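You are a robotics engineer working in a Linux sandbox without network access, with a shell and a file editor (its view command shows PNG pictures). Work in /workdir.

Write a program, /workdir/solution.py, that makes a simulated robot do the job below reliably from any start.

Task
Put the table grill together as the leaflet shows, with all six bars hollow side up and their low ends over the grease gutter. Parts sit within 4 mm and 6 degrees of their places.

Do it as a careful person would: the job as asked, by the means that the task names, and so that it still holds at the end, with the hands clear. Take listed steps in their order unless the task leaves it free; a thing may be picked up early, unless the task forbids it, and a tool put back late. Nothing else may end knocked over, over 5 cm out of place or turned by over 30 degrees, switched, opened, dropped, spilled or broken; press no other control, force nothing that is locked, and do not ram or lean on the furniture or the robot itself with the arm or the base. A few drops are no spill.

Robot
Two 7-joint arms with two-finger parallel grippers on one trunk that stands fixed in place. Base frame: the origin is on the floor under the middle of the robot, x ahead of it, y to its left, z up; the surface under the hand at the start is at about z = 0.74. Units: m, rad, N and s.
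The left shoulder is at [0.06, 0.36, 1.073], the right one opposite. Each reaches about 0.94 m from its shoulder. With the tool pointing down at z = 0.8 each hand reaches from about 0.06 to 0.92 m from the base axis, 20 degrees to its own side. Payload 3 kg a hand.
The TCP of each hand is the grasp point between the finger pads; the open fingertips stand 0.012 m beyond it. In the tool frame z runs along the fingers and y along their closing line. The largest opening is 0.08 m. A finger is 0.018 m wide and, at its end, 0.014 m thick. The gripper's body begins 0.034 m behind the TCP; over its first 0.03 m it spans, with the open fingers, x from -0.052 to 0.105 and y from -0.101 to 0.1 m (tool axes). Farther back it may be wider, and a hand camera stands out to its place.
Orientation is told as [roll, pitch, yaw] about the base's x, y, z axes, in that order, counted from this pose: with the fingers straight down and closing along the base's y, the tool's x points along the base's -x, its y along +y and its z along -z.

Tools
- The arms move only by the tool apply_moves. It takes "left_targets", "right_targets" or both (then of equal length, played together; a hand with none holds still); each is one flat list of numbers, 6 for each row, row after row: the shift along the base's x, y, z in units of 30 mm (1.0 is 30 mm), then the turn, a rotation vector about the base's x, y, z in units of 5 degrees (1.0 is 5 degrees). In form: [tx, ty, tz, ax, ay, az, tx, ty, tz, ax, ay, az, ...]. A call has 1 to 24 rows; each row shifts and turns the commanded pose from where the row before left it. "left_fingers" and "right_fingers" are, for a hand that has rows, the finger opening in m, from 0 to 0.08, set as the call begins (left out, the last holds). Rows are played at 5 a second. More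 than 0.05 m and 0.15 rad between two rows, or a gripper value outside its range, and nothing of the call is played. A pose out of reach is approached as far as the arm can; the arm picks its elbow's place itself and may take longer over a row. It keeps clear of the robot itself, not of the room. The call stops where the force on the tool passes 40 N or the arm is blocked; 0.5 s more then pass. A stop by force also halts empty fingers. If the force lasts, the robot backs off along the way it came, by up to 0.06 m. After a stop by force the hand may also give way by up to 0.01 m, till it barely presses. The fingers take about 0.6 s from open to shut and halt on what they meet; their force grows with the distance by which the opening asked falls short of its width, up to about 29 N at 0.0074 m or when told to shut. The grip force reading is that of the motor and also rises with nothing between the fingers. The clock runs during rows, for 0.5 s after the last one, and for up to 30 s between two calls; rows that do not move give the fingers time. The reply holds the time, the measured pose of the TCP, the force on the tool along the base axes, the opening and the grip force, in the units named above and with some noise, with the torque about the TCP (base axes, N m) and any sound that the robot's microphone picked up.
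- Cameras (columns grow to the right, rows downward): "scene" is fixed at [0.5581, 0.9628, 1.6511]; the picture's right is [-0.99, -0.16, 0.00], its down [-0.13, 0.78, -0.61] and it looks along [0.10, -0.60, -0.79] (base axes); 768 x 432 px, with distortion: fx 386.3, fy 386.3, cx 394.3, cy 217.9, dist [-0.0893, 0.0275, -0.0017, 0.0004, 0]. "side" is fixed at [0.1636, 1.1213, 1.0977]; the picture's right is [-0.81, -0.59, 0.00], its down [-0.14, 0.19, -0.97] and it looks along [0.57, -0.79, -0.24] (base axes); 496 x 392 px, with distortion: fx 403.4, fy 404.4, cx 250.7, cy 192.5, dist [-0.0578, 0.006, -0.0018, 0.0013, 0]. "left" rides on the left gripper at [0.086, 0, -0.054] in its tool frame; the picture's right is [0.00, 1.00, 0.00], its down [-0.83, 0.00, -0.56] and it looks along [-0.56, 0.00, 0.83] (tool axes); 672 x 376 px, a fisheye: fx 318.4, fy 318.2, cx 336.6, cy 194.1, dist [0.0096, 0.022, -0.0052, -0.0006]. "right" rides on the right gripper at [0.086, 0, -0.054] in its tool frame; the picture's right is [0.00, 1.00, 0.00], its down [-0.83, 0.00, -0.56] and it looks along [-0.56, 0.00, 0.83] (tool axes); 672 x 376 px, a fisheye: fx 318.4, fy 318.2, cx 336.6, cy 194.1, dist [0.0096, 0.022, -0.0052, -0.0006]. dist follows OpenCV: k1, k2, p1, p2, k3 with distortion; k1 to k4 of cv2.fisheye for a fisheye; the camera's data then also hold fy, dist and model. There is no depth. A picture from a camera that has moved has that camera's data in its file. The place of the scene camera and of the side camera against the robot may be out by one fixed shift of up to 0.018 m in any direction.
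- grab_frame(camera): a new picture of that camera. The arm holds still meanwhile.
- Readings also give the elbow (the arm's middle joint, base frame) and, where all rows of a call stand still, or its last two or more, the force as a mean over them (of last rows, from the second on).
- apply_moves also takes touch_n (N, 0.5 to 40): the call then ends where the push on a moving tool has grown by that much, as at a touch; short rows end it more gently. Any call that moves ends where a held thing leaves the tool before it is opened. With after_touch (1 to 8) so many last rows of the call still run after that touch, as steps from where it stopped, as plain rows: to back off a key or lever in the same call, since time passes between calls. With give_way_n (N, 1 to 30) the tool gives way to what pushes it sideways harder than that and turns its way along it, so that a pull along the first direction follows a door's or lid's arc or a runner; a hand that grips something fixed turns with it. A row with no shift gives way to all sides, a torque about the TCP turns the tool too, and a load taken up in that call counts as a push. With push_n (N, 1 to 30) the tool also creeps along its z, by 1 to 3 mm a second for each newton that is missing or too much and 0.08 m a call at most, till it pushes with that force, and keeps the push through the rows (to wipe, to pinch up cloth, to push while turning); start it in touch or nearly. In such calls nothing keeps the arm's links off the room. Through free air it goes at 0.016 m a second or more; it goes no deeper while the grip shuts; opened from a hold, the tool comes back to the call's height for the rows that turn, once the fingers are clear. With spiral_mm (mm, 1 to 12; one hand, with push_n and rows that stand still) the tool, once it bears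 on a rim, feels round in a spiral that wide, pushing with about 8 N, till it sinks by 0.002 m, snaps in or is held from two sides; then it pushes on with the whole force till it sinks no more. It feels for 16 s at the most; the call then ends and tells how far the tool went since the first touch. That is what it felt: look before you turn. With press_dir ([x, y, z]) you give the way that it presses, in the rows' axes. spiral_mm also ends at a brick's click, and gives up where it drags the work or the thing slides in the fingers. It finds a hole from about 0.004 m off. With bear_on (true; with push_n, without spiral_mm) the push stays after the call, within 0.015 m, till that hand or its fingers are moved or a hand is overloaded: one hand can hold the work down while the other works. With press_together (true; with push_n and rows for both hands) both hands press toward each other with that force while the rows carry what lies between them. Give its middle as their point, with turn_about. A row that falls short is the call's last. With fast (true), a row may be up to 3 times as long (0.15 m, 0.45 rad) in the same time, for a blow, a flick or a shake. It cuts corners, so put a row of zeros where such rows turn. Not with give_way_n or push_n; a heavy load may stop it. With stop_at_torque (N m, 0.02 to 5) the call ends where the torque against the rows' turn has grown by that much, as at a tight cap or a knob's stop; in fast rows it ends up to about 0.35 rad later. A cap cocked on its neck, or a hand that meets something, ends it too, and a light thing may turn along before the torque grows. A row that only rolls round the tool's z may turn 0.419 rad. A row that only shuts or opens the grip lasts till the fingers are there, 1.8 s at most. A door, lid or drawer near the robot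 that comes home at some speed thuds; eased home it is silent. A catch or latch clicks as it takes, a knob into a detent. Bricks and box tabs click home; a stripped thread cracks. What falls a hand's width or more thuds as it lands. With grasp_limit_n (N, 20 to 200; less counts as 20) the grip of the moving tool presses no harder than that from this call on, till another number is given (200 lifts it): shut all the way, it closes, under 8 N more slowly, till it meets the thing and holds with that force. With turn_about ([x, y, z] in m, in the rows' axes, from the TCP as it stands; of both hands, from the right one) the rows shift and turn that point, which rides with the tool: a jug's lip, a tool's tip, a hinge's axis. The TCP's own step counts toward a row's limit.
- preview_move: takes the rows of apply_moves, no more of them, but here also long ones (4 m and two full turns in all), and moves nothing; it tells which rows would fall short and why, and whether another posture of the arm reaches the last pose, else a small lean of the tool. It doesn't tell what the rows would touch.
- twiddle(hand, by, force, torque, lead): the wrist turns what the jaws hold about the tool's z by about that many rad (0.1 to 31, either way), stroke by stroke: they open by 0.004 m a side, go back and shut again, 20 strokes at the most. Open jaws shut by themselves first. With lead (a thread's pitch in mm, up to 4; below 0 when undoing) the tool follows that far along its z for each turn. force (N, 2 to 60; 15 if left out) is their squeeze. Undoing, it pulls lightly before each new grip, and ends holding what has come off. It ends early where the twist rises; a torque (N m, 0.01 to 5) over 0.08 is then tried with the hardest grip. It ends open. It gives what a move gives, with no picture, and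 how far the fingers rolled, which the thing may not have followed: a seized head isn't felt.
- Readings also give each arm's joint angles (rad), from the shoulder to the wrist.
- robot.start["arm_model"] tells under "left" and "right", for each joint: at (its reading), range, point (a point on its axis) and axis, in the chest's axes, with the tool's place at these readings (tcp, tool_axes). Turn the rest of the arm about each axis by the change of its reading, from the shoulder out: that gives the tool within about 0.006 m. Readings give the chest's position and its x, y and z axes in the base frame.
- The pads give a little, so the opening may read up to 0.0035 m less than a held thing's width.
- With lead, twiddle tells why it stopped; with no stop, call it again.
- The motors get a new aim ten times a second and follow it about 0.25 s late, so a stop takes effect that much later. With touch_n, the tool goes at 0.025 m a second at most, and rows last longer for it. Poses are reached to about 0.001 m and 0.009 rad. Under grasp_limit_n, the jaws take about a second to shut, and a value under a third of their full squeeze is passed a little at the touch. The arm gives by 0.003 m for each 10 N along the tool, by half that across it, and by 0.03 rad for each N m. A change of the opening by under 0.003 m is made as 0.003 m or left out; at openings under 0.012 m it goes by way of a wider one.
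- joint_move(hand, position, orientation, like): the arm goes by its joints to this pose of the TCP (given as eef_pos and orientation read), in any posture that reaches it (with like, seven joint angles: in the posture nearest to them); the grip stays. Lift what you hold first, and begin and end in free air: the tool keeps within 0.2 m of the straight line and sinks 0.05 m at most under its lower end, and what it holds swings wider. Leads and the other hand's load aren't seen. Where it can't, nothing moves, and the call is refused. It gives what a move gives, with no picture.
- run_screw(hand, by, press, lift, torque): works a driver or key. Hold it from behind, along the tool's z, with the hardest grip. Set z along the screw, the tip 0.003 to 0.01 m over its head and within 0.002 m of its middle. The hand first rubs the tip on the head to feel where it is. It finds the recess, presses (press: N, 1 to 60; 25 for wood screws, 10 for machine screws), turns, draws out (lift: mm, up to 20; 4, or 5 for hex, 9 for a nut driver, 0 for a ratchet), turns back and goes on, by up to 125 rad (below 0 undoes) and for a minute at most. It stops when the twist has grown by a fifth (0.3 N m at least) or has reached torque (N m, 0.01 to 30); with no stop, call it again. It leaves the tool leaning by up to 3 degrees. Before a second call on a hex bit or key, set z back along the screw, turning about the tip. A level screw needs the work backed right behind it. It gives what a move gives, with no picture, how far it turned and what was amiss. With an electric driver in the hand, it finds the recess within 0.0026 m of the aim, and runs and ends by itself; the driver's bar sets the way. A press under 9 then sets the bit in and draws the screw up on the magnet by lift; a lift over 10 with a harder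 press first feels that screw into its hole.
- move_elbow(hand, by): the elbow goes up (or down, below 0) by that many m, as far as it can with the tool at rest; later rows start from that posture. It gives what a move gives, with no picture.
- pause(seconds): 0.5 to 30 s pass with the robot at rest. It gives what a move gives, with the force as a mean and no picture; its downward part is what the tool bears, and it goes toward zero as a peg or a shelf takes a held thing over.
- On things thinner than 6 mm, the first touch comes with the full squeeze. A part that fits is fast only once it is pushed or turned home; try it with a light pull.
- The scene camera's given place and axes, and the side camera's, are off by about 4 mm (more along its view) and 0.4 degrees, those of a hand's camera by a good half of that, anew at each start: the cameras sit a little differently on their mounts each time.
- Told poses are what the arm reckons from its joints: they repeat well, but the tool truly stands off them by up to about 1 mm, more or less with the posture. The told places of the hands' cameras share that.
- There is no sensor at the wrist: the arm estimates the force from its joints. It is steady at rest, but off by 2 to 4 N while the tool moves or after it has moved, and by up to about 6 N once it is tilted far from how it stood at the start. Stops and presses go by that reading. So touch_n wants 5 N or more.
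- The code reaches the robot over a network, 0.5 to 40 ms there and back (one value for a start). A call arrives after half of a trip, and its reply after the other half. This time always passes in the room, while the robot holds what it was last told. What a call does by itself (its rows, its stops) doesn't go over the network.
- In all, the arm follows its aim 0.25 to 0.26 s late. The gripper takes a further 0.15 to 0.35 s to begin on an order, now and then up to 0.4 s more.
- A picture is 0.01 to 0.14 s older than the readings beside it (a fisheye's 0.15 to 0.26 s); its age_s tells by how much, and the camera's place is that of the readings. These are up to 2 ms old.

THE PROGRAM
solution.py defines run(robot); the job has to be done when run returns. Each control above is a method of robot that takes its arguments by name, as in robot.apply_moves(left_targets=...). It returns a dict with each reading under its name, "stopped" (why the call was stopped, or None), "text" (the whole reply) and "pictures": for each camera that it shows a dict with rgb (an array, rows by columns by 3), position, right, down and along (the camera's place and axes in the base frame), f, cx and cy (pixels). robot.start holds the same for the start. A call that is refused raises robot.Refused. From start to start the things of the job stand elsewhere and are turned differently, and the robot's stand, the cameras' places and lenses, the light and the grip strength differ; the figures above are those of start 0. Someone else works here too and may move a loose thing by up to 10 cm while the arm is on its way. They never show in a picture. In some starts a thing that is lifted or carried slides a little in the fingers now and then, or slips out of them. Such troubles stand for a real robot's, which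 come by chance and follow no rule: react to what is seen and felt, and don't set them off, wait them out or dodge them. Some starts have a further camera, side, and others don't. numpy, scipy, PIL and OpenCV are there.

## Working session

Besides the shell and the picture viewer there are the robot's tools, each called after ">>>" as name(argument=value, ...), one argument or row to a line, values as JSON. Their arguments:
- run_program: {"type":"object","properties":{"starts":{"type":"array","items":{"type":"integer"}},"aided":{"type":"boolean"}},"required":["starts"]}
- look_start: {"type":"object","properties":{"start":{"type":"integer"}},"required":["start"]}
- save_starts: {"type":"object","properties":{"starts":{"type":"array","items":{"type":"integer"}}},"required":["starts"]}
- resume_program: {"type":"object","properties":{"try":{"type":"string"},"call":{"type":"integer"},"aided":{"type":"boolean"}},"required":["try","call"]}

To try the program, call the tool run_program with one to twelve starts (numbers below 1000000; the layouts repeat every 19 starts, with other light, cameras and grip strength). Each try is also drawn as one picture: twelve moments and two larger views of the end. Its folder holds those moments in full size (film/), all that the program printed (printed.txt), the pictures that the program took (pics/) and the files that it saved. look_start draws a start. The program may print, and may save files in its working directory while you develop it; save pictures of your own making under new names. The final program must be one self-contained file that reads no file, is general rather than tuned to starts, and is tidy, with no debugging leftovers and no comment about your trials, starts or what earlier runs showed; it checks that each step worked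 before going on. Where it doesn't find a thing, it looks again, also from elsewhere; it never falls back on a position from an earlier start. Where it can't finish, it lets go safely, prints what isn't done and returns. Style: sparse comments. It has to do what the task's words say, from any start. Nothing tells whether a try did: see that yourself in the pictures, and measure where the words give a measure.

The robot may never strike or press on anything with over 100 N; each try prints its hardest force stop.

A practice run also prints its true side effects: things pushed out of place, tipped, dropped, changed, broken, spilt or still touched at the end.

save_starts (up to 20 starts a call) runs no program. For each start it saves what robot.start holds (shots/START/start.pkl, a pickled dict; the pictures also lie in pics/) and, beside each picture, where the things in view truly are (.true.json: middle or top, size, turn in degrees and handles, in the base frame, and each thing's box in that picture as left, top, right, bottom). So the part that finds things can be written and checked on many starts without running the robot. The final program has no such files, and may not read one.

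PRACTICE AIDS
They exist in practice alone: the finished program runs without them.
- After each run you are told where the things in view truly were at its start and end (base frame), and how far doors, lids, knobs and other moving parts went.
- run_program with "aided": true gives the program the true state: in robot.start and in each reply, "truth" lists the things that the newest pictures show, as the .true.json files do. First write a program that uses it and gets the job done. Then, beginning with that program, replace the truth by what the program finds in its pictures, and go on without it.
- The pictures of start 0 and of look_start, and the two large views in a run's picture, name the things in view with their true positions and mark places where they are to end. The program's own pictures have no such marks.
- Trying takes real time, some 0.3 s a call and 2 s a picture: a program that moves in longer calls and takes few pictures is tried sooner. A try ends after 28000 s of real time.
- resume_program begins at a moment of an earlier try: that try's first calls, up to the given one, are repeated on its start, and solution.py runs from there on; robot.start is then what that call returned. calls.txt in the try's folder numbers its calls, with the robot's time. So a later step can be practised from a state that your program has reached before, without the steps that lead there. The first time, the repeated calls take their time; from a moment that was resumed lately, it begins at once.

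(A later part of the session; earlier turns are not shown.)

```bash
cd /workdir && sed -n 1,600p solution.py
```

```text
import contextlib
import functools
import itertools

import cv2
import numpy as np
from scipy.ndimage import gaussian_filter1d, grey_dilation
from scipy.optimize import linear_sum_assignment
from scipy.spatial.transform import Rotation

MM = 0.001
DEG = np.pi / 180
TABLE_Z = 0.74
UP = np.array([0.0, 0.0, 1.0])
DOWNWARD = np.diag([-1.0, 1.0, -1.0, 1.0])


def shift(x=0.0, y=0.0, z=0.0):
    T = np.eye(4)
    T[:3, 3] = x, y, z
    return T


def turn(x=0.0, y=0.0, z=0.0):
    T = np.eye(4)
    T[:3, :3] = Rotation.from_rotvec([x, y, z]).as_matrix()
    return T


def from_vector(v):
    return shift(*v[:3]) @ turn(*v[3:])


def to_vector(T):
    return np.r_[T[:3, 3], Rotation.from_matrix(T[:3, :3]).as_rotvec()]


def inv(T):
    return np.linalg.inv(T)


def carry(T, points):
    if T.ndim > 2:
        return points @ T[..., :3, :3].swapaxes(-1, -2) + T[..., None, :3, 3]
    return np.asarray(points) @ T[:3, :3].T + T[:3, 3]


def wrap(angle):
    return (angle + np.pi) % (2 * np.pi) - np.pi


def unit(v):
    return v / np.maximum(np.linalg.norm(v, axis=-1, keepdims=True), 1e-12)


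def box_cloud(half, spacing):
    """Points on a box's surface."""
    axes = [np.linspace(-h, h, int(np.ceil(2 * h / spacing)) + 1) for h in half]
    grid = np.stack(np.meshgrid(*axes), -1).reshape(-1, 3)
    return grid[(np.abs(grid) > half - 1e-9).any(1)]


class Shape:
    """Solid boxes, and samples of edges: point, direction, both faces' normals, and whether the picture gets
    brighter (1) or darker (-1) outwards, on the shape's outline and within it."""

    def __init__(self, boxes, edges=()):
        self.boxes, self.edges = boxes, np.reshape(edges, (-1, 14))
        self.frames = np.array([inv(frame) for frame, _ in boxes])
        self.halves = np.array([half for _, half in boxes])
        self.points, self.tangents, self.n1, self.n2, self.shades = np.split(self.edges, [3, 6, 9, 12], axis=1)

    def cloud(self):
        return np.vstack([carry(frame, box_cloud(half, 3.5 * MM)) for frame, half in self.boxes])

    def in_boxes(self, points):
        return carry(self.frames, points)

    def contains(self, points):
        return (np.abs(self.in_boxes(points)) < self.halves[:, None]).all(2).any(0)

    def cuts(self, eye, points, near=0.0, far=1.0, margin=0.0):
        """Which rays from the eye meet the shape between these fractions of the way to the points."""
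        start = self.in_boxes(eye[None])
        ray = self.in_boxes(points) - start
        ray[np.abs(ray) < 1e-12] = 1e-12
        half = self.halves[:, None] + margin
        a, b = (-half - start) / ray, (half - start) / ray
        return (np.maximum(np.minimum(a, b).max(2), near) < np.minimum(np.maximum(a, b).min(2), far)).any(0)


def joined(items):
    """One shape from (shape, pose) pairs."""
    edges = [np.c_[carry(T, s.points), np.hstack([v @ T[:3, :3].T for v in (s.tangents, s.n1, s.n2)]), s.shades]
             for s, T in items]
    return Shape([(T @ frame, half) for s, T in items for frame, half in s.boxes], np.vstack(edges))


class Sketch:
    """Builds a shape from measures in mm."""

    def __init__(self):
        self.boxes, self.lines = [], []

    def solid(self, lo, hi, frame=np.eye(4)):
        lo, hi = np.array(lo) * MM, np.array(hi) * MM
        self.boxes.append((frame @ shift(*(lo + hi) / 2), np.abs(hi - lo) / 2))

    def prism(self, outline, axis, lo, hi):
        """Edges of an anticlockwise outline that is drawn out along an axis."""
        u, v, w = np.eye(3)[[i for i in range(3) if i != axis] + [axis]]
        corners = [a * u + b * v for a, b in outline]
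        sides = [unit(b - a) for a, b in zip(corners, corners[1:] + corners[:1])]
        normals = [s @ v * u - s @ u * v for s in sides]
        for i, a in enumerate(corners):
            b = corners[(i + 1) % len(corners)]
            self.lines += [(a + lo * w, b + lo * w, normals[i], -w, 0), (a + hi * w, b + hi * w, normals[i], w, 0)]
            if sides[i] @ normals[i - 1] < -0.5:
                self.lines.append((a + lo * w, a + hi * w, normals[i - 1], normals[i], 0))

    def block(self, lo, hi):
        lo, hi = np.minimum(lo, hi), np.maximum(lo, hi)
        self.solid(lo, hi)
        self.prism([(lo[0], lo[1]), (hi[0], lo[1]), (hi[0], hi[1]), (lo[0], hi[1])], 2, lo[2], hi[2])

    def ring(self, length, width, z, level, inward, shade=0, corner=0.0):
        """The edges between a level face, which looks up (1) or down (-1), and four walls with rounded corners."""
        corners = np.array([(-length, -width, z), (length, -width, z), (length, width, z), (-length, width, z)])
        for a, b in zip(corners, np.roll(corners, -1, 0)):
            along = unit(b - a)
            self.lines.append((a + corner * along, b - corner * along, level * UP, inward * np.cross(UP, along), shade))

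    def shape(self, spacing=4.0, dark=False):
        rows = []
        for a, b, n1, n2, shade in self.lines:
            length = np.linalg.norm(b - a)
            count = int(np.clip(length / spacing, 2, 36)) if length > 4.5 else 0
            rows += [np.r_[(a + (b - a) * s / length) * MM, (b - a) / length, n1, n2, dark, shade]
                     for s in np.linspace(2.2, length - 2.2, count)]
        s = Shape(self.boxes, rows)
        probes = (s.n1 + s.n2, s.n1 - 0.3 * s.n2, s.n2 - 0.3 * s.n1)
        front, *sides = (s.contains(s.points + 0.4 * MM * probe) for probe in probes)
        return Shape(self.boxes, s.edges[~front & (sides[0] == sides[1])])


def brazier_shape(length=118.0, width=83.0, wall=4.0, foot=21.0, floor=24.0, front=62.0, rear=80.0, top=98.0,
                  slot_y=60.0, slot=4.0, front_seat=74.0, rear_seat=82.0, hook_x=75.0, hook_w=7.0,
                  hook_z=58.0, hook_y=119.0, lip=67.0):
    """x along the rails, y from the hooks to the rear wall, z up from the table."""
    s = Sketch()
    inner = length - wall
    s.solid((-length, -width, foot), (length, width, floor))
    s.block((-inner, -width, foot), (inner, wall - width, front))
    s.block((-inner, width - wall, foot), (inner, width, rear))
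    steps = [(-width, top), (-slot_y - slot, front_seat), (-slot_y + slot, top),
             (slot_y - slot, rear_seat), (slot_y + slot, top), (width, top)]
    spans = [(a, b, z) for (a, z), (b, _) in zip(steps, steps[1:])]
    outline = [(-width, foot), (width, foot)] + [p for a, b, z in spans[::-1] for p in ((b, z), (a, z))]
    s.ring(inner, width - wall, floor, 1, 1)
    for side in (-1, 1):
        lo, hi = sorted((side * inner, side * length))
        s.prism(outline, 0, lo, hi)
        for a, b, z in spans:
            s.solid((lo, a, foot), (hi, b, z))
        x = side * hook_x
        s.block((x - hook_w, 3 - hook_y, hook_z - 4), (x + hook_w, -width, hook_z))
        s.block((x - hook_w, -hook_y, hook_z - 4), (x + hook_w, 3 - hook_y, lip))
        s.solid((side * 138, -45, 52), (side * 154, 45, 68))
        for y in (-62, 62):
            s.solid((side * 90, y - 8, 0), (side * 106, y + 8, foot))
    return s.shape(dark=True)


def tray_shape(length, width, height, corner, wall=2.2, floor=5.5):
    """The floor is given as high as the rounding at the walls' foot makes it look."""
    s = Sketch()
    s.solid((-length, -width, 0), (length, width, floor))
    for side in (-1, 1):
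        s.solid((-length, side * width, 0), (length, side * (width - wall), height))
        s.solid((side * length, -width, 0), (side * (length - wall), width, height))
    s.ring(length, width, 0, -1, -1, 0, corner)
    s.ring(length, width, height, 1, -1, 0, corner)
    s.ring(length - wall, width - wall, height, 1, 1, -1, corner - wall)
    s.ring(length - 4.1, width - 4.1, floor, 1, 1, 1, corner - 4.1)
    return s.shape(1.6)


def rail_shape(length=128.0, half=3.0, top=42.0, depth=9.0, ear=12.0, body=113.0, foot=109.0):
    s = Sketch()
    notches = [p for x in np.arange(90, -91, -36) for p in ((x + depth, top), (x, top - depth), (x - depth, top))]
    end = [(foot, 0), (body, 7), (body, ear), (length, ear), (length, top)]
    s.prism(end + notches + [(-x, z) for x, z in end[::-1]], 1, -half, half)
    s.solid((-foot, -half, 0), (foot, half, ear))
    s.solid((-length, -half, ear), (length, half, top - depth))
    for x in np.arange(-108, 109, 36):
        s.solid((x - 9, -half, top - depth), (x + 9, half, top))
    return s.shape(3.0)


def bar_shape(length=95.0, edge=12.0, rim=3.3):
    """x along the bar, z up from the keel of the V."""
    s = Sketch()
    section = [(0, 0), (edge, edge), (edge, edge + rim), (0, rim), (-edge, edge + rim), (-edge, edge)]
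    s.prism(section, 0, -length, length)
    leg, sheet = edge * 2 ** 0.5, rim / 2 ** 0.5
    s.solid((-length, 0, 0), (length, leg, sheet), turn(x=45 * DEG))
    s.solid((-length, 0, 0), (length, sheet, leg), turn(x=45 * DEG))
    for side in (-1, 1):
        s.solid((-length, side * (edge - 0.3), edge), (length, side * edge, edge + rim))
    return s.shape(2.5, dark=True)


def rail_stand_shape():
    s = Sketch()
    s.block((-95, -50, 0), (95, 50, 10))
    for x, y, side in itertools.product((-75, 75), (-25, 25), (-1, 1)):
        s.block((x - 12, y + side * 3.5, 10), (x + 12, y + side * 15.5, 24))
    return s.shape()


def bar_stand_shape():
    s = Sketch()
    s.solid((-70, -120, 0), (70, 120, 8))
    for x in (-60, 60):
        s.solid((x - 6, -120, 8), (x + 6, 120, 20))
        for y in range(-120, 121, 40):
            s.solid((x - 6, max(y - 12, -120), 20), (x + 6, min(y + 12, 120), 28))
    return Shape(s.boxes)


def hand_shape(opening):
    s = Sketch()
    gap = opening / 2 / MM
    for side in (-1, 1):
        s.solid((-9, side * gap, -6), (9, side * (gap + 14), 11))
        s.solid((-9, side * (gap + 8), -14), (9, side * (gap + 19), -6))
        s.solid((-10, side * (gap + 12), -24), (10, side * (gap + 24), -14))
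        s.solid((-11, side * (gap + 4), -34), (11, side * (gap + 27), -24))
    s.solid((-28, -101, -130), (28, 101, -34))
    return Shape(s.boxes)


def fingertip_edges(opening):
    """Points, directions and the way out of the dark pad, in the tool frame, of the fingertips' edges in view."""
    lines = [((9, 2, 8.85), (9, 7.7, 8.85), (0, 0, 1)), ((9, 9.2, -4.7), (9, 9.2, 7.3), (0, 1, 0)),
             ((9, 14.1, -4.7), (9, 14.1, 7.3), (0, 0, 0)), ((9, 3, -6.2), (9, 7.7, -6.2), (0, 0, 0)),
             ((-8.4, 2, -6.2), (-8.4, 7.2, -6.2), (-1, 0, 0)), ((-6.4, 8.2, -6.2), (7, 8.2, -6.2), (0, 1, 0))]
    one = np.array(lines) * MM
    one[:, :2, 1] += opening / 2
    start, end, outward = np.vstack([one, one * (1, -1, 1)]).swapaxes(0, 1)
    points = np.linspace(start, end, 8, axis=1).reshape(-1, 3)
    return points, np.repeat(unit(end - start), 8, axis=0), np.repeat(unit(outward), 8, axis=0)


BRAZIER = brazier_shape()
PAN = tray_shape(101.7, 54.7, 26.9, 6.0)
GUTTER = tray_shape(109.7, 13.7, 18.8, 4.1)
RAIL = rail_shape()
LYING = shift(0, -0.021, 0.003) @ turn(x=-90 * DEG)
FLAT_RAIL = joined([(RAIL, LYING)])
BAR = bar_shape()
RAIL_STAND = rail_stand_shape()
BAR_STAND = bar_stand_shape()
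RAIL_SEATS = [shift(0, y, 0.010) for y in (-0.025, 0.025)]
BAR_SEATS = [shift(0, y, 0.021) for y in np.linspace(-0.1, 0.1, 6)]

# The places in the brazier's frame, as the leaflet shows them.
PAN_PLACE = shift(0, 0, 0.024)
RAIL_PLACES = [shift(0, 0.060, 0.070), shift(0, -0.060, 0.062)]
GUTTER_PLACE = shift(0, -0.0995, 0.058)
BAR_PLACES = [shift(x, -0.012, 0.0984) @ turn(x=np.arctan2(8, 120)) @ turn(z=90 * DEG)
              for x in np.linspace(-0.09, 0.09, 6)]


class View:
    """A hand camera's picture. The mount is that camera's pose in the tool frame."""

    def __init__(self, picture, tool, opening, mount):
        self.focal = np.array([picture["f"], picture.get("fy", picture["f"])])
        self.centre = np.array([picture["cx"], picture["cy"]])
        self.dist = np.array(picture["dist"], float)
        self.tool, self.opening, self.mount = tool, opening, mount
        self.hand, self.load = hand_shape(opening), []
        self.image = cv2.GaussianBlur(np.asarray(picture["rgb"], np.float32), (0, 0), 0.5)

    @property
    def pose(self):
        return self.tool @ self.mount

    @property
    def eye(self):
        return self.pose[:3, 3]

    def project(self, points):
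        c = carry(inv(self.pose), points)
        r = np.maximum(np.hypot(c[..., 0], c[..., 1]), 1e-9)
        angle = np.arctan2(r, c[..., 2])
        a2, k = np.minimum(angle, 1.4) ** 2, self.dist
        bent = angle * (1 + a2 * (k[0] + a2 * (k[1] + a2 * (k[2] + a2 * k[3]))))
        return c[..., :2] * (bent / r)[..., None] * self.focal + self.centre

    def inside(self, pixels, border=5):
        size = np.array(self.image.shape[1::-1])
        within = ((pixels > border) & (pixels < size - 1 - border)).all(-1)
        return within & (np.linalg.norm((pixels - self.centre) / self.focal, axis=-1) < 1.05)

    def sees(self, points, blockers=()):
        seen = self.inside(self.project(points))
        for shape, pose in [(self.hand, self.tool), *blockers, *self.load]:
            back, margin = inv(pose), 1.5 * MM * (shape is self.hand)
            seen[seen] = ~shape.cuts(carry(back, self.eye), carry(back, points[seen]), far=0.985, margin=margin)
        return seen

    def sample(self, pixels):
        if pixels.size == 0:
            return np.zeros(pixels.shape[:-1] + (3,), np.float32)
        return cv2.remap(self.image, pixels.astype(np.float32), None, cv2.INTER_LINEAR,
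                         borderMode=cv2.BORDER_REPLICATE)


class Profiles:
    """A picture's contrast across expected edges. Offsets count in pixels, or in grains where those look larger."""

    STEP = 0.5

    def __init__(self, view, points, tangents, outward, radius, grain=0.0):
        self.points, self.pixels = points, view.project(points)
        slopes = np.stack([view.project(points + 1e-5 * e) - self.pixels for e in np.eye(3)], 2) / 1e-5
        along = unit(np.einsum("nij,nj->ni", slopes, tangents))
        across = along[:, ::-1] * (1, -1)
        gain = np.einsum("ni,nij->nj", across, slopes)
        sign = np.where((gain * outward).sum(1) < 0, -1, 1)[:, None]
        scale = np.maximum(grain * np.linalg.norm(gain, axis=1, keepdims=True), 1.0)
        self.across, self.gain = across * sign * scale, gain * sign / scale
        self.offsets = np.arange(-radius - 2, radius + 2.1, self.STEP)
        line = self.pixels[:, None] + self.offsets[:, None] * self.across[:, None]
        profile = sum(view.sample(line + d * along[:, None]) for d in (-1.5, 0, 1.5)) / 3
        self.slope = gaussian_filter1d(profile, 1.0, axis=1, order=1, mode="nearest") / self.STEP
        self.strength = np.linalg.norm(self.slope, axis=2)
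        level = gaussian_filter1d(np.linalg.norm(profile, axis=2), 3.0, axis=1, mode="nearest")
        self.contrast = self.strength / (level + 40) * view.inside(line, 2)
        self.peak = np.zeros(self.strength.shape, bool)
        self.peak[:, 1:-1] = (self.strength[:, 1:-1] > self.strength[:, :-2]) & (np.diff(self.strength)[:, 1:] <= 0)
        self.weight = np.ones(len(points))

    def expect(self, shade, otherwise):
        """Plays down edges that do not get brighter (1) or darker (-1) outwards as they should."""
        self.contrast *= np.where(shade[:, None] * self.slope.sum(2) < 0, otherwise, 1.0)

    def motion(self, frame):
        """The edges' shift for each component of a small move of the points, in that frame."""
        gain = self.gain @ frame[:3, :3]
        return np.c_[gain, np.cross(carry(inv(frame), self.points), gain)]

    def nearest(self, radius):
        """Offset and quality (0 to 1) of the best edge near each sample."""
        s = self.strength
        quality = np.clip((self.contrast - 0.015) / 0.06, 0, 1) * (self.peak & (np.abs(self.offsets) <= radius))
        merit = quality * (1 + 2 * np.minimum(self.contrast, 0.3)) * (1 - 0.6 * np.abs(self.offsets) / radius)
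        rows, best = np.arange(len(s)), np.clip(merit.argmax(1), 1, s.shape[1] - 2)
        a, b, c = s[rows, best - 1], s[rows, best], s[rows, best + 1]
        fine = np.clip(0.5 * (a - c) / np.minimum(a - 2 * b + c, -1e-6), -0.5, 0.5)
        return self.offsets[best] + fine * self.STEP, quality[rows, best]

    def matches(self):
        found, quality = self.nearest(2.0)
        return np.minimum(2 * quality, 1) * (np.abs(found) < 1.5)


class Edges(Profiles):
    """The profiles of those edges of a shape that a view shows."""

    GRAIN = 0.6 * MM

    def __init__(self, view, shape, pose, radius, blockers=()):
        eye = carry(inv(pose), view.eye)
        sight = unit(shape.points - eye)
        facing1, facing2 = -(sight * shape.n1).sum(1), -(sight * shape.n2).sum(1)
        contour = np.minimum(facing1, facing2) < 0.03
        lifted = shape.points + 0.3 * MM * (shape.n1 + shape.n2)
        keep = (np.maximum(facing1, facing2) > 0.03) & (np.abs((sight * shape.tangents).sum(1)) < 0.95)
        keep[keep] = view.sees(carry(pose, lifted[keep]), blockers)
        keep[keep] = ~shape.cuts(eye, lifted[keep])
        outward, R = shape.n2 + np.where(contour, 1, -1)[:, None] * shape.n1, pose[:3, :3].T
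        super().__init__(view, carry(pose, shape.points[keep]), shape.tangents[keep] @ R, outward[keep] @ R, radius,
                         self.GRAIN)
        self.outline = contour[keep] & ~shape.cuts(eye, lifted[keep], 1.0, 9.0)
        shade = np.where(self.outline, *shape.shades[keep].T)
        self.weight = np.where(self.outline | (shade != 0), 1.0, np.where(contour[keep], 0.5, 0.3))
        self.expect(shade, 0.35)


def best_move(profiles, motion, spread):
    """The small move, of about that spread, that lays the most expected edges on edges of the pictures."""
    contrast = np.vstack([p.contrast * p.peak for p in profiles])
    merit = 2 * np.clip((contrast - 0.012) / 0.04, 0, 1) * (1 + np.minimum(contrast, 0.3))
    merit *= np.concatenate([p.weight for p in profiles])[:, None]
    merit[:, [0, -1]] = 0
    every = slice(None, None, 1 + len(merit) // 700)
    merit, motion = merit[every].astype(np.float32), (motion[every] / Profiles.STEP).astype(np.float32)
    rows, middle = np.arange(len(merit)), merit.shape[1] // 2
    random = np.random.default_rng(0)
    sweeps = (np.linspace(-4, 4, 81)[:, None, None] * np.eye(6)).reshape(-1, 6)
    seeds = np.zeros((1, 6))
    for scale, blur in ((1.2, 4.0), (0.35, 2.6), (0.15, 1.8), (0.06, 1.6)):
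        bell = -0.5 * (np.arange(-10, 11)[None] / blur) ** 2
        table = np.exp(grey_dilation(np.log(merit + 1e-6), structure=bell))
        for moves in (np.repeat(seeds, 2400 // len(seeds), 0) + scale * random.normal(size=(2400, 6)), None):
            moves = np.vstack([seeds, seeds[0] + sweeps if moves is None else moves])
            offsets = (moves * spread).astype(np.float32) @ motion.T
            columns = np.clip((offsets + middle + 0.5).astype(int), 0, 2 * middle)
            score = table[rows, columns].sum(1) - (moves ** 2).sum(1)
            seeds = moves[np.argsort(-score)[:24]]
    return seeds[0] * spread


def solve(profiles, motion, radius, spread, offset):
    """A robust step towards the nearest edges, held back by the spread round an earlier estimate."""
    found, quality = map(np.concatenate, zip(*[p.nearest(radius) for p in profiles]))
    quality = quality * np.concatenate([p.weight for p in profiles])
    step, prior = np.zeros(6), np.diag(spread ** -2.0)
    for _ in range(4):
        weight = quality / (1 + ((found - motion @ step) / (0.45 * radius)) ** 2) ** 2
        normal = motion.T @ (motion * weight[:, None]) + prior
        step = np.linalg.solve(normal, motion.T @ (weight * found) - prior @ offset)
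    return step


def spread(x=0.0, y=0.0, z=0.0, roll=0.0, pitch=0.0, yaw=0.0):
    """How far (mm, degrees) a pose may be off."""
    return np.maximum([x * MM, y * MM, z * MM, roll * DEG, pitch * DEG, yaw * DEG], 1e-5)


class Fit:
    """The pose near a guess at which a shape's edges lie best on those in the views. The support is the share of
    edges found; the merit adds that share among the edges that fix the shape lengthwise."""

    def __init__(self, shape, guess, views, doubt, blockers=(), reach=16, pivot=np.eye(4)):
        self.pose, self.support, self.merit, self.count = guess, 0.0, 0.0, 0
        for radius in (reach, 3.0, 2.5, 2.0, 2.0):
            edges = [Edges(view, shape, self.pose, radius, blockers) for view in views]
            motion = np.vstack([e.motion(self.pose @ pivot) for e in edges])
            if len(motion) < 12:
                return
            if radius == reach:
                step = best_move(edges, motion, doubt)
            else:
                step = solve(edges, motion, radius, doubt, to_vector(inv(guess @ pivot) @ self.pose @ pivot))
            self.pose = self.pose @ pivot @ from_vector(step) @ inv(pivot)
        weights, matches = np.hstack([(e.weight, e.matches()) for e in edges])
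        crossing = weights * np.abs(np.concatenate([unit(e.gain) for e in edges]) @ self.pose[:3, 0])
        self.count, self.support = weights.sum(), weights @ matches / weights.sum()
        self.merit = self.support + (crossing @ matches + 0.5) / (crossing.sum() + 1)


def calibrate(views):
    """Corrects a hand camera's mount from where the fingertips show. Tells whether they were found."""
    mount, told, error = views[0].mount, views[0].mount.copy(), np.zeros(6)
    doubt = spread(3, 3, 4, 0.15, 0.15, 0.15)
    for radius, share in ((44, 1.0), (12, 0.4), (3.0, None), (2.0, None), (1.5, None)):
        profiles = []
        for view in views:
            points, tangents, outward = fingertip_edges(view.opening)
            axes = view.tool[:3, :3].T
            profiles.append(Profiles(view, carry(view.tool, points), tangents @ axes, outward @ axes, radius))
            profiles[-1].expect(outward.any(1), 0.2)
        motion = -np.vstack([p.motion(view.pose) for p, view in zip(profiles, views)])
        error += best_move(profiles, motion, share * doubt) if share else solve(profiles, motion, radius, doubt, error)
        mount[:] = told @ from_vector(error)
    return np.mean([p.matches() for p in profiles]) > 0.8


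class Plan:
    """Maps of edge directions on level planes over the table, in which shapes are searched for."""

    CELL = 0.003
    BINS = 12

    def __init__(self, views, low=(0.40, -0.60), high=(1.10, 0.95)):
        self.views, self.low = views, np.array(low)
        self.size = ((np.array(high) - low) / self.CELL).astype(int)
        self.maps = {}

    def level(self, z):
        if z not in self.maps:
            x, y = (self.low[i] + (np.arange(2 * self.size[i]) - 0.5) * self.CELL / 2 for i in (0, 1))
            grid = np.stack(np.broadcast_arrays(x[:, None], y[None], z), -1)
            total, seen = np.zeros((self.BINS, *self.size), np.float32), np.zeros(self.size, np.float32)
            for view in self.views:
                pixels = view.project(grid)
                flat = cv2.GaussianBlur(view.sample(pixels), (0, 0), 0.6)
                gx, gy = (cv2.Sobel(flat, cv2.CV_32F, *d) / 8 for d in ((0, 1), (1, 0)))
                xx, yy, xy = (cv2.blur((a * b).sum(2), (2, 2)) for a, b in ((gx, gx), (gy, gy), (gx, gy)))
                contrast = ((xx - yy) ** 2 + 4 * xy ** 2) ** 0.25 / (np.linalg.norm(flat, axis=2) + 40)
                merit, double = np.sqrt(np.clip((contrast - 0.015) / 0.1, 0, 1)), np.arctan2(2 * xy, xx - yy)
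                coarse = grid[::8, ::8]
                shown = view.sees(coarse.reshape(-1, 3)).reshape(coarse.shape[:2])
                trust = shown * (view.eye[2] - z) ** 2 / ((coarse - view.eye) ** 2).sum(2) ** 2
                trust = cv2.resize(cv2.erode(trust.astype(np.float32), None), tuple(self.size[::-1]))
                for k in range(self.BINS):
                    agree = np.clip((np.cos(double - 2 * np.pi * k / self.BINS) - 0.6) / 0.3, 0, 1)
                    total[k] += trust * cv2.dilate(merit * agree, np.ones((4, 4)))[1::2, 1::2]
                seen += trust
            self.maps[z] = np.pad(total / (seen + 0.1), ((0, 0), (70, 70), (70, 70)))
        return self.maps[z]

    def candidates(self, shape, rest, count, allowed):
        """Likely poses of a shape that lies in the rest pose, shifted and turned on the table."""
        points, tangents = carry(rest, shape.points), shape.tangents @ rest[:3, :3].T
        rising = np.maximum(shape.n1 @ rest[2, :3], shape.n2 @ rest[2, :3])
        top = (rising > 0.5) & (np.abs(tangents[:, 2]) < 0.3) & (points[:, 2] > (points[:, 2].max() + TABLE_Z) / 2)
        chosen = np.flatnonzero(top)
        chosen = chosen[np.linspace(0, len(chosen) - 1, min(len(chosen), 110)).astype(int)]
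        maps = [self.level(round(float(z) / 0.004) * 0.004) for z in points[chosen, 2]]
        normals = np.arctan2(tangents[chosen, 0], -tangents[chosen, 1])
        best, best_yaw = np.zeros(self.size, np.float32), np.zeros(self.size, np.float32)
        for yaw in np.arange(0, 2 * np.pi, 3 * DEG):
            cells = np.round(carry(turn(z=yaw), points[chosen])[:, :2] / self.CELL).astype(int) + 70
            bins = np.round((normals + yaw) / np.pi * self.BINS).astype(int) % self.BINS
            score = np.zeros(self.size, np.float32)
            for level, k, (i, j) in zip(maps, bins, cells):
                score += level[k, i:i + self.size[0], j:j + self.size[1]]
            best_yaw[score > best] = yaw
            np.maximum(best, score, out=best)
        poses = []
        peaks = np.argwhere((best == cv2.dilate(best, np.ones((7, 7)))) & (best > 0.25 * len(chosen)))
        for cell in peaks[np.argsort(-best[tuple(peaks.T)])][:300]:
            pose = shift(*(self.low + cell * self.CELL)) @ turn(z=float(best_yaw[tuple(cell)])) @ rest
            if len(poses) < count and allowed(pose):
                poses.append(pose)
        return poses


def table_front(views):
    """The table's front edge as (x at y = 0, slope), from the step in hue between floor and table."""
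    x, y = np.arange(0.36, 0.80, 0.002), np.linspace(-0.3, 0.7, 41)
    slopes = np.linspace(-0.2, 0.2, 41)
    score = np.zeros((len(slopes), len(x)))
    for view, (i, slope) in itertools.product(views, enumerate(slopes)):
        grid = np.stack(np.broadcast_arrays(x[:, None] + slope * y, y, TABLE_Z - 0.035), -1)
        pixels = view.project(grid)
        colour = view.sample(pixels) + 8
        step = gaussian_filter1d(np.log(colour[..., 1] / colour[..., 0]), 2.0, axis=0, order=1)
        score[i] += (np.clip(step, -0.03, 0.03) * view.inside(pixels, 12)).sum(1)
    i, j = np.unravel_index(score.argmax(), score.shape)
    return x[j], slopes[i]


class Trouble(Exception):
    """A step did not work out, and can be tried again."""


class Stuck(Exception):
    """There is no way to go on."""


CAMERA = np.array([0.086, 0, -0.054])
SIGHT = np.array([-np.sin(27 * DEG), 0, np.cos(27 * DEG)])


class Arm:
    SPAN = 0.708
    TWIST = 150 * DEG
    CLEAR_Z = TABLE_Z + 0.18

    def __init__(self, robot, name):
        self.robot, self.name = robot, name
        self.side = 1 if name == "left" else -1
        self.shoulder = np.array(robot.start["chest position"]) + robot.start["arm_model"][name]["point"][1]
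        self.home = shift(0.42, self.side * 0.56, 1.06) @ DOWNWARD
        self.read(robot.start)
        self.aim, self.easy_posture = self.pose, list(self.joints)
        picture = robot.start["pictures"][name]
        axes = Rotation.from_matrix(np.array([picture["right"], picture["down"], picture["along"]]).T)
        self.mount = inv(self.pose) @ from_vector(np.r_[picture["position"], axes.as_rotvec()])

    def read(self, reply):
        self.pose = shift(*reply[self.name + "_eef_pos"])
        self.pose[:3, :3] = Rotation.from_euler("xyz", reply[self.name + "_orientation"]).as_matrix() @ DOWNWARD[:3, :3]
        self.opening = reply[self.name + "_gripper_width"]
        self.joints = reply[self.name + "_joint angles"]

    def look(self):
        return View(self.robot.grab_frame(camera=self.name)["pictures"][self.name], self.pose, self.opening, self.mount)

    def wrist(self, poses):
        """Where the forearm ends, beside the tool's axis on the shoulder's side."""
        axis = poses[..., :3, 2]
        behind = poses[..., :3, 3] - 0.2069 * axis
        return behind + 0.088 * unit(np.cross(axis, np.cross(self.shoulder - behind, axis)))

    def slack(self, poses):
        """How much nearer than the arm's full stretch these tool poses are."""
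        return self.SPAN - np.linalg.norm(self.wrist(poses) - self.shoulder, axis=-1)

    def heading(self, poses):
        """The tool's yaw, unwound to the wrist's range, and its distance from that range's middle."""
        out = poses[..., :2, 3] - self.shoulder[:2]
        middle = np.arctan2(out[..., 1], out[..., 0]) - self.side * 45 * DEG
```

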